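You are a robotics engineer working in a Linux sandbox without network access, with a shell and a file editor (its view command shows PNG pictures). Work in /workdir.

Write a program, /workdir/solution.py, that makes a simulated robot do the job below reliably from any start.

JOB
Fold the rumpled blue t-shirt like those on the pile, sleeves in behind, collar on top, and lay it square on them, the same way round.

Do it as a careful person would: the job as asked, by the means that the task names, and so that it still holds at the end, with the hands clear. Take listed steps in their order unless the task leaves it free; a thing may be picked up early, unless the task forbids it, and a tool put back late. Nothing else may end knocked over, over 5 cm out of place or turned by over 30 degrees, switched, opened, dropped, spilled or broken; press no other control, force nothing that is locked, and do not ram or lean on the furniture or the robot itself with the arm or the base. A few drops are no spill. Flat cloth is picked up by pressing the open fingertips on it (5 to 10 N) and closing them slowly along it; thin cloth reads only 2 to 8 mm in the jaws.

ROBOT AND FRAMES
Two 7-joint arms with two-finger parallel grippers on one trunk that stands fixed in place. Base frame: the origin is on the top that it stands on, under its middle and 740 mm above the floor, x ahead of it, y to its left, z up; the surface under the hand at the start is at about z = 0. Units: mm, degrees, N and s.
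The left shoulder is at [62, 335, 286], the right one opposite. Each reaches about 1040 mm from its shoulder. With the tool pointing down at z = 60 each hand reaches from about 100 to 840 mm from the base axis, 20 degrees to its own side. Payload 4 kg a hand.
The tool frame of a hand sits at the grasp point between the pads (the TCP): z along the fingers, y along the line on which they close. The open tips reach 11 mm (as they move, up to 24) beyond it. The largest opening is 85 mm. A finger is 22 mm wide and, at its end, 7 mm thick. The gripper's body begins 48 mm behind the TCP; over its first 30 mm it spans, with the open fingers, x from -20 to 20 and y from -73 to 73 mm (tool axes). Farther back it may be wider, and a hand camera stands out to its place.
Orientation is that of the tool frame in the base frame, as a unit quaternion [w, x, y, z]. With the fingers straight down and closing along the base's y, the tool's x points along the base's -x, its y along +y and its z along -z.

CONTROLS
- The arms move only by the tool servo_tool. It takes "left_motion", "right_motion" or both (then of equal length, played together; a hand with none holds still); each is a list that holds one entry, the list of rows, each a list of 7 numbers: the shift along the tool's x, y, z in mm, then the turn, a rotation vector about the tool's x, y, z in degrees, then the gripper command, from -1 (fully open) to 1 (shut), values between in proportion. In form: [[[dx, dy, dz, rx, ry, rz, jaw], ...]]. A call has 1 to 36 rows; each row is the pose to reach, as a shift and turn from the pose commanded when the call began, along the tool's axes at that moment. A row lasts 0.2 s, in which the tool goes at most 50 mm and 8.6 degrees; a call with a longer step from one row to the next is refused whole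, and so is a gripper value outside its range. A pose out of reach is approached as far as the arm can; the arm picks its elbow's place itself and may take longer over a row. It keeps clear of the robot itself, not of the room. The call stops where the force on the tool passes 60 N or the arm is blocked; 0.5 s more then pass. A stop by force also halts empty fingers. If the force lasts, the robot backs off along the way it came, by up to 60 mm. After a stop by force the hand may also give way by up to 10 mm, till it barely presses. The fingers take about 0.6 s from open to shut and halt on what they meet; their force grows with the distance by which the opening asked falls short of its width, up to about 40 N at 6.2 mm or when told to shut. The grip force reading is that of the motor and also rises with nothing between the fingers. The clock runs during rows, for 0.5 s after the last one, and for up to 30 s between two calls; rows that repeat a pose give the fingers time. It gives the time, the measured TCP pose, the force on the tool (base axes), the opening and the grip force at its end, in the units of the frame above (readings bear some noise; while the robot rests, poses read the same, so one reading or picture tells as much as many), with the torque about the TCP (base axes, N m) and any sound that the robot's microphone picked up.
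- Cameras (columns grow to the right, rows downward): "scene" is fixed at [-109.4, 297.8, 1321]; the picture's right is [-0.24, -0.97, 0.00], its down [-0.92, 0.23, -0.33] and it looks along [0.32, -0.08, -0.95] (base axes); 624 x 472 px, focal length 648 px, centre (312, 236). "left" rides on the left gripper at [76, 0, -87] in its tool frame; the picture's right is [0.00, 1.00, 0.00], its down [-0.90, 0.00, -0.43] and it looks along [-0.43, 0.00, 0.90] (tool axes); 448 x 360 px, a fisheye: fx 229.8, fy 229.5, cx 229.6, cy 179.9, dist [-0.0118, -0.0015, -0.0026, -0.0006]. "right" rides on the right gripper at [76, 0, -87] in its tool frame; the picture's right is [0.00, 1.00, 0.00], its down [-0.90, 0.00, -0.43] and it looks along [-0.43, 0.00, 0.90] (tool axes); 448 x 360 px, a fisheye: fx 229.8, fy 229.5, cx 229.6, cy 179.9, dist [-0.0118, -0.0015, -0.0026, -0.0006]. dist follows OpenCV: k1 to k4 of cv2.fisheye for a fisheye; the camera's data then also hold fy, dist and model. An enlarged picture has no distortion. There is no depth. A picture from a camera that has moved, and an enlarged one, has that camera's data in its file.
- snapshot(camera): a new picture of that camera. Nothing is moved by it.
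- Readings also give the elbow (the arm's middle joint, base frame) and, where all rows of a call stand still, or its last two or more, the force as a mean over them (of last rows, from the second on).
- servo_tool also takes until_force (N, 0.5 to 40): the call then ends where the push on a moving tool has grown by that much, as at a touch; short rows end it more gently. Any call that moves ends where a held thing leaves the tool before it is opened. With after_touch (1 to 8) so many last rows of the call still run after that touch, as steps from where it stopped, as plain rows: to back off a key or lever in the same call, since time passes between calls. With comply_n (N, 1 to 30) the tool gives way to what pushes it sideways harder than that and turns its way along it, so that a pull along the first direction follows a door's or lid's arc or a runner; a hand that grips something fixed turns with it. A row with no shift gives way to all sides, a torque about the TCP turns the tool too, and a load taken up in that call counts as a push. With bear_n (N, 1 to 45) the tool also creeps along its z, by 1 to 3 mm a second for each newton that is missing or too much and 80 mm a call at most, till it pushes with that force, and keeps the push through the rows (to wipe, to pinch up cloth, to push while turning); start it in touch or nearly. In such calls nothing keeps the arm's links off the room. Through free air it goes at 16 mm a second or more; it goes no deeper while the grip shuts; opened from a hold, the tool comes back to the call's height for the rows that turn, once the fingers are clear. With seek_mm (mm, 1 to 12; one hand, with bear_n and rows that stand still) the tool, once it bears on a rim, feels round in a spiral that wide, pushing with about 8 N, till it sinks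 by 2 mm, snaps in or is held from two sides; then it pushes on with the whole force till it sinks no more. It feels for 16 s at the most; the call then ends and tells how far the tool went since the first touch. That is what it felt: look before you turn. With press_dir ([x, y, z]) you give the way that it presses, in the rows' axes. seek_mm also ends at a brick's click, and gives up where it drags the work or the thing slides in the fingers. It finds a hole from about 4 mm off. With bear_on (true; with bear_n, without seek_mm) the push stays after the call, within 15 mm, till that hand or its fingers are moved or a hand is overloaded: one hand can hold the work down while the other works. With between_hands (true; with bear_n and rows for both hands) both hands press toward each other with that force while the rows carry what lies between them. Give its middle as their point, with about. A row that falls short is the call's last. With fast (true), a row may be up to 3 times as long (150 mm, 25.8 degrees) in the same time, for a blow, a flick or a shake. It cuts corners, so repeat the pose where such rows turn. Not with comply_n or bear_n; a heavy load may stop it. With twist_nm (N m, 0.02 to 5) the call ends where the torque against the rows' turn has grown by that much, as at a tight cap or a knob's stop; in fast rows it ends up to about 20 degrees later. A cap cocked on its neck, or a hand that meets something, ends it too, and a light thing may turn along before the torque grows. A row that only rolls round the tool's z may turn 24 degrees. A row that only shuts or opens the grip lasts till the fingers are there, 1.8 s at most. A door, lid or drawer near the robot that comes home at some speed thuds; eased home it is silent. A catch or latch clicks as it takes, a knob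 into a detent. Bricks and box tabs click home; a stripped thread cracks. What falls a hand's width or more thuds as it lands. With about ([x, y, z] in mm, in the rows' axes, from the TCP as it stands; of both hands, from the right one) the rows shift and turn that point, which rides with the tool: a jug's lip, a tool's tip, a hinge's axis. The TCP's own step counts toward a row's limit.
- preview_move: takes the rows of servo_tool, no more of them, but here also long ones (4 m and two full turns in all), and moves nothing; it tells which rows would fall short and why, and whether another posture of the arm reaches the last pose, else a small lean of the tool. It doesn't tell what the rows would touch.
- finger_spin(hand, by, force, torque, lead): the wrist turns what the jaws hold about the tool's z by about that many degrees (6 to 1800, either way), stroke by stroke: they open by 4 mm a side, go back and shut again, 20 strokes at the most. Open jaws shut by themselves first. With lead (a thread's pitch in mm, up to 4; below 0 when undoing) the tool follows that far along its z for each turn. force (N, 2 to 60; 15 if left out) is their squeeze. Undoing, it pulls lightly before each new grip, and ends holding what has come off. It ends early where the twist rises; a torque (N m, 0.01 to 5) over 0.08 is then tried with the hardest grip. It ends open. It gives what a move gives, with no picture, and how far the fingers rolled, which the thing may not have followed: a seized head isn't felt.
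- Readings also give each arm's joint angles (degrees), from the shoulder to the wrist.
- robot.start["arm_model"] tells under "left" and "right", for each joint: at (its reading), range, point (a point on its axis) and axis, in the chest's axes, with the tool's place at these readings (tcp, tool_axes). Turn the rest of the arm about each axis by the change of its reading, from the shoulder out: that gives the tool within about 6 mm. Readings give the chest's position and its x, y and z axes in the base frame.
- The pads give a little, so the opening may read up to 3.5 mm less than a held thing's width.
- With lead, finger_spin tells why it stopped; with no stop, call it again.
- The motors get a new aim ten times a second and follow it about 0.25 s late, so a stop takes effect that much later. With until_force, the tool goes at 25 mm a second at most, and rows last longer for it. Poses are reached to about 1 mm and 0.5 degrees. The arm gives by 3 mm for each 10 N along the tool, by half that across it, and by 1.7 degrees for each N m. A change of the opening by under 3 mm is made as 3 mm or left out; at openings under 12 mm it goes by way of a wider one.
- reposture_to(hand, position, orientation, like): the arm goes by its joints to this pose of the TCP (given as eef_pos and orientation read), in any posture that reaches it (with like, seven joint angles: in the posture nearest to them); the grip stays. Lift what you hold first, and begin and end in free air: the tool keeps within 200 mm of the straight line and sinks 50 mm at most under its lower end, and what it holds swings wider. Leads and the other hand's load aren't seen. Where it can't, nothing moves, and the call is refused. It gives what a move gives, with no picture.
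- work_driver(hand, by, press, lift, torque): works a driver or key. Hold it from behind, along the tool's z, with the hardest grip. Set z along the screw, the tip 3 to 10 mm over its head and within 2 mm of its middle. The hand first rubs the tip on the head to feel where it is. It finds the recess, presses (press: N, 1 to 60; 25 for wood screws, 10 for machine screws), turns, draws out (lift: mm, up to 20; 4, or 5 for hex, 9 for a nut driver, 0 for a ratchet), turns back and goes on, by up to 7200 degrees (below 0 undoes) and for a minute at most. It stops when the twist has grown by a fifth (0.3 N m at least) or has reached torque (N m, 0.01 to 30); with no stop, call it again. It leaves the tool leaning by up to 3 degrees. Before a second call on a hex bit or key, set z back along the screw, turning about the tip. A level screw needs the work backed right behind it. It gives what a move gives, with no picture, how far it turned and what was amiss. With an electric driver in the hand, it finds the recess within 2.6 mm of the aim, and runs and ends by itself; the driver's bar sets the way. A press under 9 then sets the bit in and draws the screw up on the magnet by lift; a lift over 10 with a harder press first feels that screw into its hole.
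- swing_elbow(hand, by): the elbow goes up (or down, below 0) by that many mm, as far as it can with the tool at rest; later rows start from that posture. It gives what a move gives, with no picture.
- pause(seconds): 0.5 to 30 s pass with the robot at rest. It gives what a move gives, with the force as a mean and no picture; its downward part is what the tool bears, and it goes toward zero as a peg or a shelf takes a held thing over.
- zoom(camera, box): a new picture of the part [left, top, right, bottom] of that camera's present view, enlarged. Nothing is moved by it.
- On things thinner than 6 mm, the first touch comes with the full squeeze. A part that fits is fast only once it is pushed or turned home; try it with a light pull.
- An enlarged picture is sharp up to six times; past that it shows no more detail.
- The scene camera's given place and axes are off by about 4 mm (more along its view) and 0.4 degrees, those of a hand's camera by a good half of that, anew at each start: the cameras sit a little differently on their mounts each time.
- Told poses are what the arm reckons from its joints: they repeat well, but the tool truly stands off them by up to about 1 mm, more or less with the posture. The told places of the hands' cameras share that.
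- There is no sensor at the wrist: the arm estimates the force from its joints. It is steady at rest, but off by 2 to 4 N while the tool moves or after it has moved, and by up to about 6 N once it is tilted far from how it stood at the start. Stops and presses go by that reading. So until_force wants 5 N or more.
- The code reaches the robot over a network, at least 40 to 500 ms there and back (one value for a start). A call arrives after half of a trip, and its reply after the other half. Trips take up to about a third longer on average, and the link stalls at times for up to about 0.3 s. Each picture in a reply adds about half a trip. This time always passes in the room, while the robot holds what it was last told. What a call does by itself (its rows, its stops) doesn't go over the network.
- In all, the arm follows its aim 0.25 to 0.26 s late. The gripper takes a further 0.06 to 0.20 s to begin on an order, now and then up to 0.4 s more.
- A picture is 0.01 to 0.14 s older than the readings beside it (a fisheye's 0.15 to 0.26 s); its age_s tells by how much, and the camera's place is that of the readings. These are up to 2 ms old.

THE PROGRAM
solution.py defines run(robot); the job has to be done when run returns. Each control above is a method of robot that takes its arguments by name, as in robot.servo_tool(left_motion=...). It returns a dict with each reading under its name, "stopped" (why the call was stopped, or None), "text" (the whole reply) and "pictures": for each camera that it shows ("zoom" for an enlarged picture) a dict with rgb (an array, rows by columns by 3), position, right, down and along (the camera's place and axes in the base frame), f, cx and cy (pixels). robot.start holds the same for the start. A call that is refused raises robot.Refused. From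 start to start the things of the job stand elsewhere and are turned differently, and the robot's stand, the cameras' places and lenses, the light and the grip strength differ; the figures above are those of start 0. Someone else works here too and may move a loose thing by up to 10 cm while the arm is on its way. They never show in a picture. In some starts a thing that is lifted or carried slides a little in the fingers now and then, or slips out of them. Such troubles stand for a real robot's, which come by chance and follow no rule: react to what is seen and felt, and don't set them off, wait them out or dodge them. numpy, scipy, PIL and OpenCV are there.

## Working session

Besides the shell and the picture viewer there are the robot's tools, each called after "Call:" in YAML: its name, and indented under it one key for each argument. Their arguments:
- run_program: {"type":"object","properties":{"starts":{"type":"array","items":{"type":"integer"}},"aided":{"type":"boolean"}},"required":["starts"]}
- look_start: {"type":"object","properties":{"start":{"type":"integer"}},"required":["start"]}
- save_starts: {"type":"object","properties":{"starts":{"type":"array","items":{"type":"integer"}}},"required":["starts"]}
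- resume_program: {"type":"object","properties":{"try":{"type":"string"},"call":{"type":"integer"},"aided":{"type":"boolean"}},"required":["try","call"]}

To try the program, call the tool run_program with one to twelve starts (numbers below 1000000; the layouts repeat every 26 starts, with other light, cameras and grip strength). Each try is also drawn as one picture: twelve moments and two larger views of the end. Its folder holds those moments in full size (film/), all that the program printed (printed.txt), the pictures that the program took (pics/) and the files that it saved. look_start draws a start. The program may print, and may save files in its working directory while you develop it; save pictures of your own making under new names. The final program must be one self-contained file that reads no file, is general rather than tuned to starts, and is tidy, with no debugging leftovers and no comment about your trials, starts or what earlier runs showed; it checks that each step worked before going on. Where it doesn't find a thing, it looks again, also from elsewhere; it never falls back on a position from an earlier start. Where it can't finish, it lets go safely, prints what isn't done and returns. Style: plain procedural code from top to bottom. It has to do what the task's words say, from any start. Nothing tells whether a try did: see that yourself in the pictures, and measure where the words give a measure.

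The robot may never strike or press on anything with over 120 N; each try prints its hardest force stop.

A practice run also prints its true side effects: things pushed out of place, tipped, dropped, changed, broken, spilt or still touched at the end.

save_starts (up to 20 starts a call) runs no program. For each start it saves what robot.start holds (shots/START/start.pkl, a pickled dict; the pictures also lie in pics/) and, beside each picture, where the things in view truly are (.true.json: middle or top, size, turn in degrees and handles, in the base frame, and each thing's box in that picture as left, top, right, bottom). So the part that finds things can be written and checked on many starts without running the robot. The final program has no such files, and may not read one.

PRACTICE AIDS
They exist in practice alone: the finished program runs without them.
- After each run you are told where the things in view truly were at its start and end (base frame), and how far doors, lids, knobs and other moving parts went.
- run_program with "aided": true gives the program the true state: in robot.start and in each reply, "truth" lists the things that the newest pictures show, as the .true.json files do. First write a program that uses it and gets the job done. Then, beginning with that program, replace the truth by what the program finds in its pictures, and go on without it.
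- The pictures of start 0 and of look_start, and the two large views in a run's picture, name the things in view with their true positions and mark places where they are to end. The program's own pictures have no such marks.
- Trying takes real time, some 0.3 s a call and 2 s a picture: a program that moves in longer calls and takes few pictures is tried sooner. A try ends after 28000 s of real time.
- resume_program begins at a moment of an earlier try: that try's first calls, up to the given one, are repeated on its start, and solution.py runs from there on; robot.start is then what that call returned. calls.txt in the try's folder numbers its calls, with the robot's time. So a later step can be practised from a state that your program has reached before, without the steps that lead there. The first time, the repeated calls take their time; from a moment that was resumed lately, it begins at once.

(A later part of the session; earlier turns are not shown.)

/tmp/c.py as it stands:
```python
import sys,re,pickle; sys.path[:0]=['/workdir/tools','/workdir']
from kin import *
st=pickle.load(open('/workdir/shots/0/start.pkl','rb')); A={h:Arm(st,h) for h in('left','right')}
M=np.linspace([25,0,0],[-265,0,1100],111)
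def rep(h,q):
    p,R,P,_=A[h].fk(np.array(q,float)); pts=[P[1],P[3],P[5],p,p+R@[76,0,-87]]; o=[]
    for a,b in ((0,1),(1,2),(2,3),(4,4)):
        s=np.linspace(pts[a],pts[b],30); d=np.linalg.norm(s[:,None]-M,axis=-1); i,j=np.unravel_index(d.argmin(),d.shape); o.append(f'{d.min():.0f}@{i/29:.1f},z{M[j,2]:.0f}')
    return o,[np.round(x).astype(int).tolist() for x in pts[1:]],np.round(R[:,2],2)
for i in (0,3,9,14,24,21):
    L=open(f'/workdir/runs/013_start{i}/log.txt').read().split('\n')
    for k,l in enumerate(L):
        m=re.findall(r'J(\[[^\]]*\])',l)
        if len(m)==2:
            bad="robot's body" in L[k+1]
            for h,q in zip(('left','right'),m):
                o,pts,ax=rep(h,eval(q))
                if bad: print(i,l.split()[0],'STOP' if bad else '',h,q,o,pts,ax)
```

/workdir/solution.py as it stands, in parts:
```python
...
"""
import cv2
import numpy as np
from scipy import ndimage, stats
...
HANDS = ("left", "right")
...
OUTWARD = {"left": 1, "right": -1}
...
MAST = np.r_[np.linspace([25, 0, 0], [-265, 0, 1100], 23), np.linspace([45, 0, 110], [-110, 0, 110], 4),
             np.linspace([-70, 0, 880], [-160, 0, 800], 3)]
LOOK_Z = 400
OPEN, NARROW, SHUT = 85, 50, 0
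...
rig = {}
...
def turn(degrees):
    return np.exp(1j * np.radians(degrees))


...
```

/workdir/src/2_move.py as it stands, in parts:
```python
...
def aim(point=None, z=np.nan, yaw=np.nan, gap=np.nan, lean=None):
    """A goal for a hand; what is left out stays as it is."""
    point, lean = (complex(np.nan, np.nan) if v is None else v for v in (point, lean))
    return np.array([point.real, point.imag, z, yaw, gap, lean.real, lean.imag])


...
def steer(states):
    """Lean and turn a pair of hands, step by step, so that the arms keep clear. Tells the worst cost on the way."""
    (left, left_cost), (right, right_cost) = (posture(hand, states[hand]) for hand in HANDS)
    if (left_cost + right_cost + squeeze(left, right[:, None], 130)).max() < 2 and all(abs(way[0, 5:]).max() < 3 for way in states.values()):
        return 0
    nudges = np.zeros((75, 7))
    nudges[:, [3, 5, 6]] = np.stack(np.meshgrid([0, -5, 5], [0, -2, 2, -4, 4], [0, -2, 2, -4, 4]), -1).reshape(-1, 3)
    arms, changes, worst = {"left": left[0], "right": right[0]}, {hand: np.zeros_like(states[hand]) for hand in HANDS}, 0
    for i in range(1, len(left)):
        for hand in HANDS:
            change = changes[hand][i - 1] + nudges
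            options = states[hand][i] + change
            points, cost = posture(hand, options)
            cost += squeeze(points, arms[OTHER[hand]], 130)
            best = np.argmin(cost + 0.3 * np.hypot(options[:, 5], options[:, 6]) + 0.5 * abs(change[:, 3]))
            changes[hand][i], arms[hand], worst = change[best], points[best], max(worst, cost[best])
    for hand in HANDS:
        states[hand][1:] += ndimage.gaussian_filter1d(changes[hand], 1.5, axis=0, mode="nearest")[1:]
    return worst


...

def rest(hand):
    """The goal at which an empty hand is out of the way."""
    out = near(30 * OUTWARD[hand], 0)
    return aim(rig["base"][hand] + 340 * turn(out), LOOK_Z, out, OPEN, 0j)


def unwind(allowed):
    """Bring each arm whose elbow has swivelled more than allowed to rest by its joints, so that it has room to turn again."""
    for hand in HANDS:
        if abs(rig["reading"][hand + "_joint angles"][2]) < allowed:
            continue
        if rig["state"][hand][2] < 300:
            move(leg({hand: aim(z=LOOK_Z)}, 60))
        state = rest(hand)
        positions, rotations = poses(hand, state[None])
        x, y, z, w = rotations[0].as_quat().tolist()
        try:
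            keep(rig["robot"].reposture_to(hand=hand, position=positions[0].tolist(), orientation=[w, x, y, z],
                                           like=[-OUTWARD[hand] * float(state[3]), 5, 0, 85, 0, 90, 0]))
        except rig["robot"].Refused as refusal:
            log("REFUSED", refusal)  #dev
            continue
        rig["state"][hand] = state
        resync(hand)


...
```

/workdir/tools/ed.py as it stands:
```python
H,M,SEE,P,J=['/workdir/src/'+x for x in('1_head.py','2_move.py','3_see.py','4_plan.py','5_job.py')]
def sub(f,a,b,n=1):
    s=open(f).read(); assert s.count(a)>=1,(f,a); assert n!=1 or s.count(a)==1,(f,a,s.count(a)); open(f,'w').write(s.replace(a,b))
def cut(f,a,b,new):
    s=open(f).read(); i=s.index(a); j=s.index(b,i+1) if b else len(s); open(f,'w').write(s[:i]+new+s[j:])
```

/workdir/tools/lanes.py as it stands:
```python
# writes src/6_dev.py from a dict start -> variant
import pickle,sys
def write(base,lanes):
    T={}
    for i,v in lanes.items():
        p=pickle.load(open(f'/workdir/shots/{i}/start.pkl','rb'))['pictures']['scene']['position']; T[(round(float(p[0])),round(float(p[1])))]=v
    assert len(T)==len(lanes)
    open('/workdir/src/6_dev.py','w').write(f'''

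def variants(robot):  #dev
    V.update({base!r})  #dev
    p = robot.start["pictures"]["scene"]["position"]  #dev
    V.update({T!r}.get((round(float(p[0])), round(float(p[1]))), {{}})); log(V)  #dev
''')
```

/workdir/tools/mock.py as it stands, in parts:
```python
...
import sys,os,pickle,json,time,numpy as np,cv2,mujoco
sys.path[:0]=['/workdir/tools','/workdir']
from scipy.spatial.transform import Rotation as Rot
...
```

Call:
run_program:
  starts: [0,3,9,14,21,24,5,15,2]

```text
start 0: the program ran to its end; ended at 117 s after 34 calls; force stops 0; side effects: none; picture: runs/014_start0/film.png
truly, at the start (base frame, mm): blue t-shirt middle [232.0, 141.0, 45.0], its own corners (two of the hem, then the upper outer ends) [[221.0, 144.0, 55.0], [229.0, 54.0, 1.0], [214.0, 121.0, 1.0], [356.0, 121.0, 1.0]], the middle of its top edge [269.0, 130.0, 4.0], 13% lying open
truly, at the end (base frame, mm): blue t-shirt middle [232.0, 141.0, 45.0], its own corners (two of the hem, then the upper outer ends) [[221.0, 144.0, 55.0], [229.0, 54.0, 1.0], [214.0, 121.0, 1.0], [356.0, 121.0, 1.0]], the middle of its top edge [269.0, 130.0, 4.0], 13% lying open

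start 3: the program ran to its end; ended at 115 s after 35 calls; force stops 0; side effects: none; picture: runs/014_start3/film.png
truly, at the start (base frame, mm): blue t-shirt middle [169.0, 120.0, 45.0], its own corners (two of the hem, then the upper outer ends) [[158.0, 124.0, 55.0], [166.0, 34.0, 2.0], [151.0, 100.0, 1.0], [293.0, 100.0, 1.0]], the middle of its top edge [206.0, 109.0, 4.0], 13% lying open
truly, at the end (base frame, mm): blue t-shirt middle [169.0, 120.0, 45.0], its own corners (two of the hem, then the upper outer ends) [[158.0, 124.0, 55.0], [166.0, 34.0, 2.0], [151.0, 100.0, 1.0], [293.0, 100.0, 1.0]], the middle of its top edge [206.0, 109.0, 4.0], 13% lying open; sanding stone middle [650.0, -340.0, 177.0], turned 50.0 degrees

start 9: the program ran to its end; ended at 120 s after 37 calls; force stops 0; side effects: none; picture: runs/014_start9/film.png
truly, at the start (base frame, mm): blue t-shirt middle [172.0, 158.0, 45.0], its own corners (two of the hem, then the upper outer ends) [[167.0, 169.0, 55.0], [108.0, 100.0, 2.0], [145.0, 157.0, 1.0], [245.0, 55.0, 1.0]], the middle of its top edge [190.0, 124.0, 4.0], 13% lying open
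truly, at the end (base frame, mm): blue t-shirt middle [172.0, 158.0, 45.0], its own corners (two of the hem, then the upper outer ends) [[167.0, 169.0, 55.0], [108.0, 100.0, 2.0], [145.0, 157.0, 1.0], [245.0, 55.0, 1.0]], the middle of its top edge [190.0, 124.0, 4.0], 13% lying open; sanding stone middle [650.0, -340.0, 177.0], turned 50.0 degrees

start 14: the program ran to its end; ended at 113 s after 35 calls; force stops 0; side effects: none; picture: runs/014_start14/film.png
truly, at the start (base frame, mm): blue t-shirt middle [203.0, 139.0, 45.0], its own corners (two of the hem, then the upper outer ends) [[194.0, 147.0, 55.0], [168.0, 60.0, 2.0], [179.0, 128.0, 1.0], [311.0, 75.0, 1.0]], the middle of its top edge [234.0, 115.0, 4.0], 13% lying open
truly, at the end (base frame, mm): blue t-shirt middle [203.0, 139.0, 45.0], its own corners (two of the hem, then the upper outer ends) [[194.0, 147.0, 55.0], [168.0, 60.0, 2.0], [179.0, 128.0, 1.0], [311.0, 75.0, 1.0]], the middle of its top edge [234.0, 115.0, 4.0], 13% lying open; sanding stone middle [650.0, -340.0, 177.0], turned 50.0 degrees

start 21: the program ran to its end; ended at 124 s after 38 calls; force stops 0; side effects: none; picture: runs/014_start21/film.png
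truly, at the start (base frame, mm): blue t-shirt middle [257.0, -150.0, 45.0], its own corners (two of the hem, then the upper outer ends) [[265.0, -140.0, 55.0], [178.0, -116.0, 2.0], [246.0, -126.0, 1.0], [194.0, -258.0, 1.0]], the middle of its top edge [234.0, -181.0, 4.0], 13% lying open
truly, at the end (base frame, mm): blue t-shirt middle [257.0, -150.0, 45.0], its own corners (two of the hem, then the upper outer ends) [[265.0, -140.0, 55.0], [178.0, -116.0, 2.0], [246.0, -126.0, 1.0], [194.0, -258.0, 1.0]], the middle of its top edge [234.0, -181.0, 4.0], 13% lying open

start 24: the program ran to its end; ended at 125 s after 37 calls; force stops 0; side effects: none; picture: runs/014_start24/film.png
truly, at the start (base frame, mm): blue t-shirt middle [271.0, -133.0, 45.0], its own corners (two of the hem, then the upper outer ends) [[282.0, -127.0, 55.0], [208.0, -74.0, 2.0], [268.0, -107.0, 1.0], [174.0, -214.0, 1.0]], the middle of its top edge [239.0, -154.0, 4.0], 13% lying open
truly, at the end (base frame, mm): blue t-shirt middle [271.0, -133.0, 45.0], its own corners (two of the hem, then the upper outer ends) [[282.0, -127.0, 55.0], [208.0, -74.0, 2.0], [268.0, -107.0, 1.0], [174.0, -214.0, 1.0]], the middle of its top edge [239.0, -154.0, 4.0], 13% lying open

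start 5: the program ran to its end; ended at 104 s after 31 calls; force stops 0; side effects: none; picture: runs/014_start5/film.png
truly, at the start (base frame, mm): blue t-shirt middle [205.0, -102.0, 45.0], its own corners (two of the hem, then the upper outer ends) [[194.0, -103.0, 55.0], [241.0, -180.0, 2.0], [198.0, -127.0, 1.0], [325.0, -63.0, 1.0]], the middle of its top edge [243.0, -95.0, 4.0], 13% lying open; sanding stone middle [850.0, -30.0, 177.0], turned 95.0 degrees
truly, at the end (base frame, mm): blue t-shirt middle [205.0, -102.0, 45.0], its own corners (two of the hem, then the upper outer ends) [[194.0, -103.0, 55.0], [241.0, -180.0, 2.0], [198.0, -127.0, 1.0], [325.0, -63.0, 1.0]], the middle of its top edge [243.0, -95.0, 4.0], 13% lying open

start 15: the program ran to its end; ended at 92 s after 31 calls; force stops 0; side effects: none; picture: runs/014_start15/film.png
truly, at the start (base frame, mm): blue t-shirt middle [163.0, -62.0, 45.0], its own corners (two of the hem, then the upper outer ends) [[152.0, -65.0, 55.0], [207.0, -137.0, 2.0], [158.0, -88.0, 1.0], [278.0, -12.0, 1.0]], the middle of its top edge [200.0, -51.0, 4.0], 13% lying open; folded blue t-shirt middle [244.0, -606.0, 29.0], turned -86.0 degrees; folded blue t-shirt middle [260.0, -597.0, 9.0], turned -89.0 degrees; sanding stone middle [900.0, -30.0, 177.0], turned 95.0 degrees; blank steel bracket middle [930.0, 150.0, 168.0], turned 102.0 degrees
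truly, at the end (base frame, mm): blue t-shirt middle [163.0, -62.0, 45.0], its own corners (two of the hem, then the upper outer ends) [[152.0, -65.0, 55.0], [207.0, -137.0, 2.0], [158.0, -88.0, 1.0], [278.0, -12.0, 1.0]], the middle of its top edge [200.0, -51.0, 4.0], 13% lying open; folded blue t-shirt middle [244.0, -606.0, 29.0], turned -86.0 degrees; folded blue t-shirt middle [260.0, -597.0, 9.0], turned -89.0 degrees

start 2: the program ran to its end; ended at 87 s after 29 calls; force stops 0; side effects: none; picture: runs/014_start2/film.png
truly, at the start (base frame, mm): blue t-shirt middle [332.0, -387.0, 45.0], its own corners (two of the hem, then the upper outer ends) [[344.0, -389.0, 55.0], [320.0, -302.0, 2.0], [347.0, -365.0, 1.0], [207.0, -390.0, 1.0]], the middle of its top edge [294.0, -384.0, 4.0], 13% lying open; folded blue t-shirt middle [383.0, 169.0, 29.0], turned 104.0 degrees; folded blue t-shirt middle [371.0, 158.0, 9.0], turned 101.0 degrees
truly, at the end (base frame, mm): blue t-shirt middle [332.0, -387.0, 45.0], its own corners (two of the hem, then the upper outer ends) [[344.0, -389.0, 55.0], [320.0, -302.0, 2.0], [347.0, -365.0, 1.0], [207.0, -390.0, 1.0]], the middle of its top edge [294.0, -384.0, 4.0], 13% lying open
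```

```bash
cd /workdir; for i in 0 3 9 14 21 24 5 15 2; do echo "#### $i"; grep -v "^  [0-9]" runs/014_start$i/log.txt | grep -v "^{'do\|^table\|^pile\|^weigh\|^====" | cut -c1-220 | sed "s/'left'/l/g; s/'right'/r/g"; done
```

```text
#### 0
side fold [510,252]@45.0 1 left cost 2 [[335,287],[163,116]] to [-107,-357]@-50.4 [[-56,-185],[-211,2]]
   OFF left [63,37,-9] 29.9 ["left hand out of reach, approached as far as the arm can: row 22 (row 22: the arm would meet the robot's body; short by 6.0 mm and 4.0 degrees)"]
   OFF right [5,-22,-14] 20.4 ["left hand out of reach, approached as far as the arm can: row 22 (row 22: the arm would meet the robot's body; short by 6.0 mm and 4.0 degrees)"]
STOP the left arm fell short
   steered 9 ['[-1,-10]', '[-7,11]']
side fold [300,240]@132.5 1 left cost 57 [[257,66],[421,-113]] to [-107,-357]@-50.4 [[-56,-185],[-211,2]]
   steered 11 ['[3,-3]', '[4,-5]']
   steered 5 ['[-50,3]', '[-30,-2]']
#### 3
side fold [480,298]@46.0 1 left cost 24 [[304,330],[135,155]] to [-94,-304]@-54.0 [[-32,-136],[-175,60]]
   OFF left [-91,-57,467] 34.0 ["left hand out of reach, approached as far as the arm can: row 2 (row 2: the arm would meet the robot's body; short by 8.0 mm and 2.0 degrees)"]
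   OFF right [-88,-75,465] 22.0 ["left hand out of reach, approached as far as the arm can: row 2 (row 2: the arm would meet the robot's body; short by 8.0 mm and 2.0 degrees)"]
STOP the left arm fell short
   OFF left [-442,-145,-4] 75.8 ["left hand out of reach, approached as far as the arm can: row 1 (row 1: the arm would meet the robot's body; short by 45.0 mm and 9.0 degrees)"]
   OFF right [-363,128,-51] 76.0 ["left hand out of reach, approached as far as the arm can: row 1 (row 1: the arm would meet the robot's body; short by 45.0 mm and 9.0 degrees)"]
TIDY STOP the left arm fell short
side fold [184,240]@168.0 1 left cost 65 [[250,74],[488,23]] to [-94,-304]@-54.0 [[-32,-136],[-175,60]]
   steered 9 ['[3,-2]', '[-3,4]']
   steered 7 ['[-27,-21]', '[-19,-6]']
#### 9
side fold [480,298]@46.0 1 left cost 21 [[304,330],[135,155]] to [-128,-337]@-39.7 [[-109,-159],[-296,-4]]
   OFF left [65,34,-7] 19.0 ["left hand out of reach, approached as far as the arm can: row 22 (row 22: the arm would meet the robot's body; short by 8.0 mm and 3.0 degrees)"]
   OFF right [29,-13,-9] 16.2 ["left hand out of reach, approached as far as the arm can: row 22 (row 22: the arm would meet the robot's body; short by 8.0 mm and 3.0 degrees)"]
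STOP the left arm fell short
   steered 12 ['[-2,-9]', '[1,15]']
   OFF left [-426,-159,-4] 50.9 ["left hand out of reach, approached as far as the arm can: row 1 (row 1: the arm would meet the robot's body; short by 44.0 mm and 9.0 degrees)"]
   OFF right [-424,36,-41] 62.4 ["left hand out of reach, approached as far as the arm can: row 1 (row 1: the arm would meet the robot's body; short by 44.0 mm and 9.0 degrees)"]
TIDY STOP the left arm fell short
side fold [184,240]@168.0 1 left cost 63 [[250,74],[488,23]] to [-128,-337]@-39.7 [[-109,-159],[-296,-4]]
   steered 9 ['[3,-2]', '[-3,4]']
#### 14
side fold [474,298]@47.5 1 left cost 19 [[297,326],[133,147]] to [-63,-273]@-34.4 [[-61,-95],[-261,43]]
side fold [186,242]@168.5 1 left cost 50 [[253,76],[491,28]] to [-63,-273]@-34.4 [[-61,-95],[-261,43]]
   steered 9 ['[3,-1]', '[-4,4]']
   OFF left [3,-2,1] 0.3 []
#### 21
side fold [474,-132]@13.0 1 left cost 47 [[344,-9],[107,-64]] to [-332,46]@-141.3 [[-162,-8],[28,144]]
   OFF left [-1,1,4] 0.5 []
side fold [280,6]@126.5 1 left cost 9 [[219,-162],[364,-358]] to [-332,46]@-141.3 [[-162,-8],[28,144]]
   steered 16 ['[1,-23]', '[1,16]']
#### 24
side fold [474,-132]@13.0 1 left cost 73 [[344,-9],[107,-64]] to [-286,26]@-118.7 [[-108,41],[9,254]]
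   steered 9 ['[-4,5]', '[-33,4]']
   steered 9 ['[-13,4]', '[-32,4]']
side fold [290,2]@123.0 1 left cost 12 [[219,-162],[351,-366]] to [-286,26]@-118.7 [[-108,41],[9,254]]
   OFF right [0,2,-6] 0.5 []
   steered 7 ['[-8,-19]', '[-22,12]']
   OFF right [4,1,1] 0.3 []
#### 5
length fold [50,-328]@-154.0 [[461,-375],[266,25]] [[0,222],[0,-222]] to [154,250]@172.5 cost 264
side fold [154,250]@172.5 1 left cost 27 [[233,89],[474,58]] to [341,-620]@-0.3 [[243,-470],[0,-469]]
   OFF right [-3,2,2] 0.5 []
   OFF left [-2,-185,178] 54.3 ['left hand out of reach, approached as far as the arm can: row 15 (row 15: the arm would meet the other arm; short by 22.0 mm and 5.0 degrees)']
   OFF right [-2,-191,171] 12.8 ['left hand out of reach, approached as far as the arm can: row 15 (row 15: the arm would meet the other arm; short by 22.0 mm and 5.0 degrees)']
STOP the left arm fell short
   OFF left [-4,0,1] 0.8 []
#### 15
length fold [70,-320]@-155.0 [[480,-374],[292,29]] [[0,222],[0,-222]] to [186,210]@165.5 cost 132
side fold [186,210]@165.5 1 left cost 23 [[245,41],[480,-20]] to [435,-594]@4.6 [[324,-454],[82,-473]]
   OFF left [2,0,-5] 0.4 []
#### 2
side fold [602,-218]@9.5 1 left cost 35 [[480,-87],[240,-127]] to [206,125]@-165.6 [[338,5],[574,65]]
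side fold [326,-20]@116.0 1 left cost 0 [[235,-174],[342,-393]] to [206,125]@-165.6 [[338,5],[574,65]]
```

```bash
cd /workdir; sed -i 's/013_start/014_start/; s/(0,3,9,14,24,21)/(0,3,9,14,5)/; s/bad="robot.s body" in L\[k+1\]/bad="would meet" in L[k+1]/' /tmp/c.py; python3 /tmp/c.py; grep -A3 "^side fold" runs/014_start{0,14,5}/log.txt | grep " t " | cut -c1-200;  grep -A7 "^side fold" runs/014_start{14,5}/log.txt | grep " t " | cut -c1-200
```

```text
0 18 STOP left [75,22,-53,49,21,82,-88] ['310@0.8,z540', '171@1.0,z780', '162@0.3,z720', '248@0.0,z600'] [[107, 185, 678], [-27, -63, 818], [-98, -221, 561], [-11, -212, 636]] [-0.23 -0.51 -0.83]
0 18 STOP right [19,-24,-78,52,-42,111,28] ['352@0.0,z260', '180@1.0,z870', '174@0.3,z800', '212@0.0,z730'] [[-104, -397, 668], [-219, -179, 863], [-310, -122, 573], [-347, -103, 681]] [-0.3   0.19 -0.94]
3 21 STOP left [66,41,-110,59,65,89,-89] ['295@0.6,z420', '152@1.0,z760', '135@0.3,z700', '233@0.0,z620'] [[183, 88, 607], [-33, -44, 794], [-139, -209, 555], [-61, -219, 639]] [-0.34 -0.54 -0.77]
3 21 STOP right [13,-27,-75,58,-41,101,16] ['352@0.0,z260', '136@1.0,z840', '117@0.4,z750', '148@0.0,z700'] [[-129, -384, 658], [-207, -136, 835], [-286, -30, 555], [-303, -4, 666]] [-0.25  0.34 -0.91]
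3 22 STOP left [66,41,-110,59,65,89,-89] ['295@0.6,z420', '152@1.0,z760', '135@0.3,z700', '233@0.0,z620'] [[183, 88, 607], [-33, -44, 794], [-139, -209, 555], [-61, -219, 639]] [-0.34 -0.54 -0.77]
3 22 STOP right [14,-33,-75,62,-38,100,18] ['352@0.0,z260', '156@1.0,z810', '148@0.3,z720', '181@0.0,z660'] [[-165, -396, 635], [-255, -141, 795], [-291, -35, 506], [-324, -8, 614]] [-0.11  0.34 -0.93]
9 23 STOP left [78,21,-47,48,14,80,-91] ['307@0.9,z570', '170@1.0,z780', '157@0.3,z720', '238@0.0,z610'] [[98, 188, 680], [-28, -63, 821], [-121, -221, 572], [-27, -210, 638]] [-0.3  -0.51 -0.8 ]
9 23 STOP right [18,-27,-78,50,-47,110,28] ['352@0.0,z260', '197@1.0,z870', '196@0.1,z840', '250@0.0,z740'] [[-124, -401, 658], [-247, -192, 858], [-348, -130, 572], [-383, -116, 681]] [-0.33  0.2  -0.92]
9 24 STOP left [78,21,-47,48,14,80,-91] ['307@0.9,z570', '170@1.0,z780', '157@0.3,z720', '238@0.0,z610'] [[98, 188, 680], [-28, -63, 821], [-121, -221, 572], [-27, -210, 638]] [-0.3  -0.51 -0.8 ]
9 24 STOP right [21,-29,-78,58,-45,107,31] ['352@0.0,z260', '196@1.0,z840', '196@0.0,z840', '265@0.0,z690'] [[-132, -415, 651], [-261, -184, 820], [-348, -135, 527], [-388, -117, 634]] [-0.28  0.16 -0.95]
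5 26 STOP left [92,82,73,30,-130,20,155] ['115@0.8,z300', '145@0.0,z310', '444@0.0,z260', '627@0.0,z230'] [[55, -88, 338], [194, -369, 325], [242, -669, 263], [154, -596, 275]] [ 0.16 -0.97 -0.2 ]
5 26 STOP right [-45,23,78,105,-24,72,-51] ['349@0.0,z260', '555@0.0,z590', '689@1.0,z250', '688@0.0,z350'] [[173, -458, 671], [-14, -689, 569], [-11, -689, 259], [-87, -687, 346]] [ 0.01  0.   -1.  ]
runs/014_start0/log.txt-  16 t 42.4 real 59  l[334,287,155] f[0,0,2] o50.4 J[-8,11,-20,129,5,42,-60] r[164,114,152] f[0,1,0] o49.7 J[47,38,-47,97,32,59,120]
runs/014_start0/log.txt-  17 t 46.1 real 63  l[469,149,561] f[0,2,1] o50.4 J[9,13,-23,47,7,104,-73] r[293,-29,554] f[0,-1,0] o49.7 J[16,-9,-46,76,17,83,165]
runs/014_start0/log.txt-  18 t 51.8 real 69  l[-97,-222,566] f[-1,1,-2] o50.4 J[75,22,-53,49,21,82,-88] r[-308,-118,569] f[2,-2,-2] o49.7 J[19,-24,-78,52,-42,111,28]
runs/014_start0/log.txt-  24 t 75.7 real 92  l[258,68,153] f[0,0,1] o49.7 J[26,19,-34,120,15,45,-22] r[417,-108,154] f[0,1,-1] o49.9 J[26,29,-28,107,40,57,56]
runs/014_start0/log.txt-  25 t 79.7 real 96  l[399,203,561] f[-2,2,0] o49.7 J[-2,1,-24,60,1,104,26] r[559,16,560] f[0,-2,0] o49.9 J[23,30,-38,30,27,95,90]
runs/014_start14/log.txt-  17 t 38.6 real 57  l[297,326,154] f[1,0,2] o50.4 J[-8,6,-9,135,1,40,-50] r[132,147,154] f[-1,-2,1] o51.1 J[60,37,-35,92,24,59,126]
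runs/014_start14/log.txt-  18 t 42.0 real 61  l[440,193,560] f[0,0,0] o50.4 J[7,7,-16,54,3,104,-70] r[269,6,558] f[1,0,1] o51.1 J[39,-3,-36,72,23,88,157]
runs/014_start14/log.txt-  19 t 49.1 real 68  l[-130,-202,580] f[0,0,0] o50.4 J[61,15,-58,62,6,67,-80] r[-334,-82,583] f[0,0,0] o51.1 J[9,-26,-81,47,-49,110,25]
runs/014_start14/log.txt-  26 t 74.5 real 96  l[255,76,154] f[0,0,0] o49.7 J[18,20,-43,121,19,46,-61] r[486,28,152] f[-1,-1,0] o50.0 J[28,41,-34,87,44,58,91]
runs/014_start14/log.txt-  27 t 78.4 real 100  l[288,274,560] f[0,-2,0] o49.7 J[-15,-19,-12,75,-9,105,10] r[522,211,553] f[2,0,1] o50.0 J[38,36,-42,30,33,78,110]
runs/014_start5/log.txt-  23 t 68.7 real 79  l[232,90,154] f[0,0,-1] o50.3 J[109,22,71,128,-27,49,-13] r[463,60,155] f[-1,2,-1] o50.8 J[43,37,-15,87,31,52,-80]
runs/014_start5/log.txt-  24 t 72.5 real 83  l[250,291,560] f[0,0,-1] o50.3 J[151,27,175,80,-16,108,24] r[486,245,555] f[0,0,-2] o50.3 J[49,34,-16,30,13,75,-64]
runs/014_start14/log.txt-  17 t 38.6 real 57  l[297,326,154] f[1,0,2] o50.4 J[-8,6,-9,135,1,40,-50] r[132,147,154] f[-1,-2,1] o51.1 J[60,37,-35,92,24,59,126]
runs/014_start14/log.txt-  18 t 42.0 real 61  l[440,193,560] f[0,0,0] o50.4 J[7,7,-16,54,3,104,-70] r[269,6,558] f[1,0,1] o51.1 J[39,-3,-36,72,23,88,157]
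runs/014_start14/log.txt-  19 t 49.1 real 68  l[-130,-202,580] f[0,0,0] o50.4 J[61,15,-58,62,6,67,-80] r[-334,-82,583] f[0,0,0] o51.1 J[9,-26,-81,47,-49,110,25]
runs/014_start14/log.txt-  20 t 55.8 real 75  l[-70,-116,88] f[0,-1,2] o36.4 J[74,43,-41,102,28,44,-93] r[-275,22,88] f[2,0,0] o36.0 J[-10,-61,-104,94,-62,76,63]
runs/014_start14/log.txt-  21 t 58.2 real 78  l[-64,-115,224] f[1,0,0] o36.4 J[69,30,-49,95,21,60,-89] r[-276,21,223] f[0,-1,-2] o36.0 J[-7,-52,-96,84,-50,88,55]
runs/014_start14/log.txt-  22 t 62.1 real 82  l[307,-69,423] f[-1,0,1] o36.4 J[40,25,-34,57,14,101,-88] r[75,-152,422] f[1,-1,0] o36.0 J[60,-19,-13,99,-5,99,126]
runs/014_start14/log.txt-  23 t 63.6 real 84  l[306,-68,423] f[-1,0,1] o36.4 J[40,25,-34,57,14,101,-88] r[76,-151,424] f[1,-2,0] o36.0 J[60,-18,-13,99,-5,100,126]
runs/014_start14/log.txt-  26 t 74.5 real 96  l[255,76,154] f[0,0,0] o49.7 J[18,20,-43,121,19,46,-61] r[486,28,152] f[-1,-1,0] o50.0 J[28,41,-34,87,44,58,91]
runs/014_start14/log.txt-  27 t 78.4 real 100  l[288,274,560] f[0,-2,0] o49.7 J[-15,-19,-12,75,-9,105,10] r[522,211,553] f[2,0,1] o50.0 J[38,36,-42,30,33,78,110]
runs/014_start14/log.txt-  28 t 87.9 real 110  l[-92,-196,569] f[1,1,0] o49.7 J[61,22,-56,50,-1,82,94] r[-314,-105,569] f[2,-3,-1] o50.0 J[31,-15,-73,68,-46,96,-135]
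runs/014_start14/log.txt-  29 t 89.5 real 112  l[-124,-206,578] f[1,0,-1] o49.7 J[54,23,-62,58,-8,70,107] r[-327,-78,580] f[0,-1,-1] o50.0 J[31,-16,-71,70,-49,90,-135]
runs/014_start14/log.txt-  30 t 97.0 real 120  l[-73,-115,87] f[0,0,1] o35.6 J[78,42,-36,102,22,42,91] r[-275,22,87] f[1,-2,-1] o36.0 J[-11,-58,-109,96,-59,70,-98]
runs/014_start5/log.txt-  23 t 68.7 real 79  l[232,90,154] f[0,0,-1] o50.3 J[109,22,71,128,-27,49,-13] r[463,60,155] f[-1,2,-1] o50.8 J[43,37,-15,87,31,52,-80]
runs/014_start5/log.txt-  24 t 72.5 real 83  l[250,291,560] f[0,0,-1] o50.3 J[151,27,175,80,-16,108,24] r[486,245,555] f[0,0,-2] o50.3 J[49,34,-16,30,13,75,-64]
runs/014_start5/log.txt-  25 t 81.4 real 91  l[242,-590,568] f[0,0,0] o50.3 J[85,53,45,25,-69,32,128] r[-2,-604,584] f[1,3,-1] o50.3 J[-22,-22,36,68,29,112,-108]
runs/014_start5/log.txt-  26 t 87.9 real 100  l[238,-670,264] f[0,1,0] o50.3 J[92,82,73,30,-130,20,155] r[-4,-690,258] f[-2,3,0] o50.3 J[-45,23,78,105,-24,72,-51]
```

```bash
cd /workdir; for i in 5 15; do grep -A40 "^===== L1" runs/014_start$i/log.txt | cut -c1-170; done
```

```text
===== L1 -1
length fold [50,-328]@-154.0 [[461,-375],[266,25]] [[0,222],[0,-222]] to [154,250]@172.5 cost 264
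  14 t 33.6 real 44  l[268,25,152] f[0,1,-1] o49.1 J[29,24,-35,113,19,48,-11] r[459,-374,154] f[-2,1,-3] o50.0 J[-16,23,-17,110,16,46,105]
  15 t 35.4 real 46  l[268,25,416] f[0,1,-1] o49.1 J[24,11,-40,77,7,95,1] r[460,-375,418] f[0,1,-2] o50.0 J[-22,13,-21,72,5,95,118]
  16 t 40.2 real 51  l[121,477,438] f[0,0,0] o49.1 J[25,-33,31,99,21,114,106] r[60,39,437] f[0,2,-1] o50.0 J[-41,-21,-100,72,-21,104,19]
  17 t 45.9 real 57  l[504,429,153] f[1,0,0] o36.4 J[132,-37,129,100,34,58,81] r[446,-14,152] f[-1,2,1] o36.0 J[-111,-46,-123,87,-39,69,77]
  18 t 47.2 real 59  l[503,429,224] f[0,-1,0] o36.4 J[130,-32,125,94,29,68,86] r[445,-12,222] f[0,1,-1] o36.0 J[-110,-41,-120,81,-34,78,73]
  19 t 48.6 real 60  l[503,428,424] f[-1,1,-1] o36.4 J[132,-26,121,63,23,101,94] r[445,-12,422] f[0,2,0] o36.0 J[-118,-35,-119,48,-32,110,65]
  20 t 52.0 real 63  l[355,500,424] f[1,0,-1] o85.2 J[113,-4,144,82,2,95,1] r[355,-500,424] f[1,0,0] o85.2 J[-149,-23,-83,80,-24,102,31]
  21 t 59.1 real 69  l[354,499,424] f[1,-1,-1] o85.2 J[106,-3,137,83,2,95,1] r[355,-500,424] f[1,0,0] o85.2 J[-149,-23,-83,80,-24,102,31]
  22 t 65.9 real 75  l[354,500,424] f[1,0,-1] o85.2 J[106,-3,137,83,2,95,1] r[354,-500,424] f[-1,0,0] o85.2 J[-33,4,-3,81,0,95,0]
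===== L2 -1
side fold [154,250]@172.5 1 left cost 27 [[233,89],[474,58]] to [341,-620]@-0.3 [[243,-470],[0,-469]]
  23 t 68.7 real 79  l[232,90,154] f[0,0,-1] o50.3 J[109,22,71,128,-27,49,-13] r[463,60,155] f[-1,2,-1] o50.8 J[43,37,-15,87,31,52,-80]
   OFF right [-3,2,2] 0.5 []
  24 t 72.5 real 83  l[250,291,560] f[0,0,-1] o50.3 J[151,27,175,80,-16,108,24] r[486,245,555] f[0,0,-2] o50.3 J[49,34,-16,30,13,75,-64]
  25 t 81.4 real 91  l[242,-590,568] f[0,0,0] o50.3 J[85,53,45,25,-69,32,128] r[-2,-604,584] f[1,3,-1] o50.3 J[-22,-22,36,68,29,112,-108]
  26 t 87.9 real 100  l[238,-670,264] f[0,1,0] o50.3 J[92,82,73,30,-130,20,155] r[-4,-690,258] f[-2,3,0] o50.3 J[-45,23,78,105,-24,72,-51]
   OFF left [-2,-185,178] 54.3 ['left hand out of reach, approached as far as the arm can: row 15 (row 15: the arm would meet the other arm; short by 22.0 mm and 5.0 degr
   OFF right [-2,-191,171] 12.8 ['left hand out of reach, approached as far as the arm can: row 15 (row 15: the arm would meet the other arm; short by 22.0 mm and 5.0 deg
STOP the left arm fell short
  27 t 92.2 real 104  l[516,-284,420] f[1,0,0] o36.4 J[70,53,86,33,-77,86,94] r[353,-466,422] f[-2,0,-1] o50.3 J[3,0,29,85,0,94,-109]
  28 t 93.7 real 105  l[517,-283,421] f[1,0,-1] o36.4 J[70,53,86,32,-77,87,94] r[354,-465,422] f[-2,0,-2] o50.3 J[3,0,28,85,0,94,-109]
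  29 t 96.7 real 109  l[350,500,425] f[0,1,-1] o85.2 J[36,29,111,84,-28,106,39] r[356,-499,422] f[0,1,-1] o82.8 J[-3,3,29,82,-2,95,2]
   OFF left [-4,0,1] 0.8 []
  30 t 102.3 real 114  l[354,500,424] f[0,0,0] o85.2 J[-28,4,3,81,0,95,1] r[356,-499,422] f[0,1,-1] o82.8 J[-3,3,29,82,-2,95,2]
  31 t 104.4 real 116  l[354,500,424] f[0,0,0] o85.2 J[-28,4,3,81,0,95,1] r[355,-500,424] f[0,1,0] o82.8 J[-23,4,8,81,0,95,1]
===== L1 -1
length fold [70,-320]@-155.0 [[480,-374],[292,29]] [[0,222],[0,-222]] to [186,210]@165.5 cost 132
  15 t 36.6 real 50  l[292,30,154] f[0,1,3] o50.2 J[29,25,-31,111,16,49,-3] r[480,-375,154] f[-1,-1,2] o50.2 J[-16,26,-13,104,8,51,114]
  16 t 39.5 real 54  l[292,29,417] f[0,1,0] o50.2 J[26,12,-34,75,7,95,6] r[481,-373,418] f[1,-1,1] o50.2 J[-16,16,-15,68,4,97,117]
  17 t 44.0 real 58  l[179,442,438] f[0,-1,2] o50.2 J[15,-26,26,98,12,106,117] r[69,13,437] f[0,0,0] o50.2 J[33,14,-73,76,14,99,-28]
  18 t 48.7 real 62  l[555,344,153] f[-1,1,1] o36.0 J[17,36,30,90,-19,59,123] r[446,-86,154] f[0,1,0] o36.0 J[-1,42,-55,96,38,63,10]
  19 t 50.4 real 64  l[555,344,224] f[-1,0,0] o36.0 J[17,31,30,84,-16,70,120] r[446,-86,224] f[0,-1,1] o36.0 J[-3,37,-59,90,33,73,14]
  20 t 52.0 real 66  l[556,344,424] f[-2,1,-1] o36.0 J[14,28,33,51,-15,105,116] r[446,-86,424] f[0,-1,0] o36.0 J[2,30,-62,58,28,105,22]
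  21 t 54.9 real 69  l[355,500,424] f[-1,0,-1] o85.1 J[35,6,74,83,-6,96,9] r[354,-500,424] f[0,0,0] o85.1 J[-62,6,-36,80,3,95,-4]
  22 t 59.1 real 73  l[355,500,424] f[-1,0,2] o85.1 J[-27,4,4,81,0,95,1] r[355,-499,424] f[0,0,0] o85.1 J[-62,6,-36,80,3,95,-4]
  23 t 61.9 real 76  l[355,500,424] f[-1,0,2] o85.1 J[-26,4,4,81,0,95,1] r[355,-500,424] f[-1,0,1] o85.1 J[-34,4,-4,81,0,95,0]
===== L2 -1
side fold [186,210]@165.5 1 left cost 23 [[245,41],[480,-20]] to [435,-594]@4.6 [[324,-454],[82,-473]]
  24 t 64.5 real 79  l[244,42,152] f[0,0,0] o50.5 J[31,21,-34,118,16,46,-60] r[480,-19,156] f[0,0,0] o49.5 J[27,38,-16,83,12,61,-60]
  25 t 67.2 real 82  l[288,238,559] f[-1,1,1] o50.5 J[2,-16,-10,74,-6,104,1] r[520,164,559] f[-1,-1,1] o49.5 J[43,33,-14,26,11,86,-64]
  26 t 74.4 real 88  l[331,-575,560] f[-3,3,1] o50.5 J[67,54,-30,27,44,22,83] r[92,-608,584] f[-1,-1,1] o49.5 J[-23,-18,31,69,20,107,-112]
   OFF left [2,0,-5] 0.4 []
  27 t 82.5 real 96  l[323,-470,86] f[0,2,3] o36.3 J[65,75,-39,27,43,59,92] r[84,-502,88] f[1,0,1] o36.0 J[-41,26,55,142,-29,41,-55]
  28 t 85.4 real 99  l[315,-446,221] f[-1,0,2] o36.3 J[64,64,-40,27,40,69,94] r[85,-511,224] f[-1,0,1] o36.0 J[-17,-22,46,134,18,62,-122]
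  29 t 87.6 real 101  l[517,-283,420] f[-2,0,1] o36.3 J[44,47,-38,28,33,76,82] r[354,-465,425] f[0,-1,1] o36.0 J[-13,1,12,84,0,95,-118]
  30 t 88.6 real 103  l[517,-283,420] f[-1,1,2] o36.3 J[45,47,-38,28,33,76,81] r[354,-465,424] f[-1,0,2] o36.0 J[-13,1,12,84,0,95,-118]
  31 t 92.1 real 106  l[352,500,422] f[0,1,2] o85.1 J[-40,4,-10,82,0,95,0] r[354,-500,425] f[0,-1,2] o85.1 J[-19,4,12,81,-1,96,2]
```

```bash
cd /workdir; python3 - <<'E'
import sys; sys.path.insert(0,'/workdir/tools')
import lanes
from ed import *
sub(H,"np.linspace([-70, 0, 880], [-160, 0, 800], 3)]","np.linspace([-52, 0, 852], [-160, 0, 852], 3)]")
sub(M,"""    for hand in HANDS:
        if abs(rig["reading"][hand + "_joint angles"][2]) < allowed:
            continue
""","""    for attempt, hand in product(range(3), HANDS):
        if abs(rig["reading"][hand + "_joint angles"][2]) < max(allowed, 30 * attempt):
            continue
""")
sub(M,"""        state = rest(hand)
        positions""","""        state = rest(hand, 400 + 50 * attempt)
        positions""")
sub(M,"like=[-OUTWARD[hand] * float(state[3]), 5, 0, 85, 0, 90, 0]","like=[-OUTWARD[hand] * float(state[3]), 15, 0, 72, 0, 95, 0]")
cut(M,"def rest(hand):","def unwind(",'''def rest(hand, radius=340):
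    """The goal at which an empty hand is out of the way."""
    return aim(rig["base"][hand] + radius * turn(30 * OUTWARD[hand]), LOOK_Z, 30 * OUTWARD[hand], OPEN, 0j)


''')
sub(H,"import cv2\n","from itertools import product\n\nimport cv2\n")
lanes.write({'do':[('L2',1),('L2',-1)]},{i:{'do':[('L1',-1),('L2',-1)]} for i in (5,23)})
E
grep -n "like=" src/2_move.py; grep -m2 " t " runs/014_start5/log.txt | cut -c1-200
./mk.sh; cat exp/e13.py >> solution.py; python3 -m py_compile solution.py
```

```text
245:                                           like=[-OUTWARD[hand] * float(state[3]), 15, 0, 72, 0, 95, 0]))
  1 t 7.7 real 7  l[354,500,424] f[1,1,-1] o85.2 J[-25,4,5,81,0,95,1] r[432,-454,376] f[0,0,0] o85.2 J[30,16,66,83,-15,90,-144]
  2 t 15.7 real 14  l[354,500,424] f[1,1,-1] o85.2 J[-25,4,5,81,0,95,1] r[354,-500,424] f[0,-1,-2] o85.2 J[-24,4,6,82,-1,95,1]
```

Call:
run_program:
  starts: [0,3,9,14,21,24,5,23]

```text
start 0: the program ran to its end; ended at 128 s after 36 calls; force stops 0; side effects: none; picture: runs/015_start0/film.png
truly, at the start (base frame, mm): blue t-shirt middle [232.0, 141.0, 45.0], its own corners (two of the hem, then the upper outer ends) [[221.0, 144.0, 55.0], [229.0, 54.0, 1.0], [214.0, 121.0, 1.0], [356.0, 121.0, 1.0]], the middle of its top edge [269.0, 130.0, 4.0], 13% lying open
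truly, at the end (base frame, mm): blue t-shirt middle [232.0, 141.0, 45.0], its own corners (two of the hem, then the upper outer ends) [[221.0, 144.0, 55.0], [229.0, 54.0, 1.0], [214.0, 121.0, 1.0], [356.0, 121.0, 1.0]], the middle of its top edge [269.0, 130.0, 4.0], 13% lying open; sanding stone middle [721.0, -340.0, 177.0], turned 50.0 degrees

start 3: the program ran to its end; ended at 121 s after 37 calls; force stops 0; side effects: none; picture: runs/015_start3/film.png
truly, at the start (base frame, mm): blue t-shirt middle [169.0, 120.0, 45.0], its own corners (two of the hem, then the upper outer ends) [[158.0, 124.0, 55.0], [166.0, 34.0, 2.0], [151.0, 100.0, 1.0], [293.0, 100.0, 1.0]], the middle of its top edge [206.0, 109.0, 4.0], 13% lying open
truly, at the end (base frame, mm): blue t-shirt middle [169.0, 120.0, 45.0], its own corners (two of the hem, then the upper outer ends) [[158.0, 124.0, 55.0], [166.0, 34.0, 2.0], [151.0, 100.0, 1.0], [293.0, 100.0, 1.0]], the middle of its top edge [206.0, 109.0, 4.0], 13% lying open; sanding stone middle [650.0, -340.0, 177.0], turned 50.0 degrees; layout dye pad middle [742.0, -488.0, 176.0], turned 105.0 degrees

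start 9: the program ran to its end; ended at 126 s after 40 calls; force stops 0; side effects: none; picture: runs/015_start9/film.png
truly, at the start (base frame, mm): blue t-shirt middle [172.0, 158.0, 45.0], its own corners (two of the hem, then the upper outer ends) [[167.0, 169.0, 55.0], [108.0, 100.0, 2.0], [145.0, 157.0, 1.0], [245.0, 55.0, 1.0]], the middle of its top edge [190.0, 124.0, 4.0], 13% lying open
truly, at the end (base frame, mm): blue t-shirt middle [172.0, 158.0, 45.0], its own corners (two of the hem, then the upper outer ends) [[167.0, 169.0, 55.0], [108.0, 100.0, 2.0], [145.0, 157.0, 1.0], [245.0, 55.0, 1.0]], the middle of its top edge [190.0, 124.0, 4.0], 13% lying open; sanding stone middle [650.0, -340.0, 177.0], turned 50.0 degrees; layout dye pad middle [742.0, -488.0, 176.0], turned 105.0 degrees

start 14: the program ran to its end; ended at 107 s after 35 calls; force stops 0; side effects: none; picture: runs/015_start14/film.png
truly, at the start (base frame, mm): blue t-shirt middle [203.0, 139.0, 45.0], its own corners (two of the hem, then the upper outer ends) [[194.0, 147.0, 55.0], [168.0, 60.0, 2.0], [179.0, 128.0, 1.0], [311.0, 75.0, 1.0]], the middle of its top edge [234.0, 115.0, 4.0], 13% lying open
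truly, at the end (base frame, mm): blue t-shirt middle [203.0, 139.0, 45.0], its own corners (two of the hem, then the upper outer ends) [[194.0, 147.0, 55.0], [168.0, 60.0, 2.0], [179.0, 128.0, 1.0], [311.0, 75.0, 1.0]], the middle of its top edge [234.0, 115.0, 4.0], 13% lying open; sanding stone middle [650.0, -340.0, 177.0], turned 50.0 degrees; layout dye pad middle [742.0, -488.0, 176.0], turned 105.0 degrees

start 21: the program ran to its end; ended at 128 s after 38 calls; force stops 0; side effects: none; picture: runs/015_start21/film.png
truly, at the start (base frame, mm): blue t-shirt middle [257.0, -150.0, 45.0], its own corners (two of the hem, then the upper outer ends) [[265.0, -140.0, 55.0], [178.0, -116.0, 2.0], [246.0, -126.0, 1.0], [194.0, -258.0, 1.0]], the middle of its top edge [234.0, -181.0, 4.0], 13% lying open
truly, at the end (base frame, mm): blue t-shirt middle [257.0, -150.0, 45.0], its own corners (two of the hem, then the upper outer ends) [[265.0, -140.0, 55.0], [178.0, -116.0, 2.0], [246.0, -126.0, 1.0], [194.0, -258.0, 1.0]], the middle of its top edge [234.0, -181.0, 4.0], 13% lying open

start 24: the program ran to its end; ended at 132 s after 38 calls; force stops 0; side effects: none; picture: runs/015_start24/film.png
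truly, at the start (base frame, mm): blue t-shirt middle [271.0, -133.0, 45.0], its own corners (two of the hem, then the upper outer ends) [[282.0, -127.0, 55.0], [208.0, -74.0, 2.0], [268.0, -107.0, 1.0], [174.0, -214.0, 1.0]], the middle of its top edge [239.0, -154.0, 4.0], 13% lying open
truly, at the end (base frame, mm): blue t-shirt middle [271.0, -133.0, 45.0], its own corners (two of the hem, then the upper outer ends) [[282.0, -127.0, 55.0], [208.0, -74.0, 2.0], [268.0, -107.0, 1.0], [174.0, -214.0, 1.0]], the middle of its top edge [239.0, -154.0, 4.0], 13% lying open

start 5: the program ran to its end; ended at 96 s after 30 calls; force stops 0; side effects: none; picture: runs/015_start5/film.png
truly, at the start (base frame, mm): blue t-shirt middle [205.0, -102.0, 45.0], its own corners (two of the hem, then the upper outer ends) [[194.0, -103.0, 55.0], [241.0, -180.0, 2.0], [198.0, -127.0, 1.0], [325.0, -63.0, 1.0]], the middle of its top edge [243.0, -95.0, 4.0], 13% lying open; sanding stone middle [850.0, -30.0, 177.0], turned 95.0 degrees
truly, at the end (base frame, mm): blue t-shirt middle [205.0, -102.0, 45.0], its own corners (two of the hem, then the upper outer ends) [[194.0, -103.0, 55.0], [241.0, -180.0, 2.0], [198.0, -127.0, 1.0], [325.0, -63.0, 1.0]], the middle of its top edge [243.0, -95.0, 4.0], 13% lying open

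start 23: the program ran to its end; ended at 111 s after 31 calls; force stops 0; side effects: none; picture: runs/015_start23/film.png
truly, at the start (base frame, mm): blue t-shirt middle [174.0, -49.0, 45.0], its own corners (two of the hem, then the upper outer ends) [[162.0, -48.0, 55.0], [189.0, -134.0, 2.0], [161.0, -72.0, 1.0], [300.0, -42.0, 1.0]], the middle of its top edge [213.0, -52.0, 4.0], 13% lying open; sanding stone middle [850.0, -30.0, 177.0], turned 95.0 degrees
truly, at the end (base frame, mm): blue t-shirt middle [174.0, -49.0, 45.0], its own corners (two of the hem, then the upper outer ends) [[162.0, -48.0, 55.0], [189.0, -134.0, 2.0], [161.0, -72.0, 1.0], [300.0, -42.0, 1.0]], the middle of its top edge [213.0, -52.0, 4.0], 13% lying open
```

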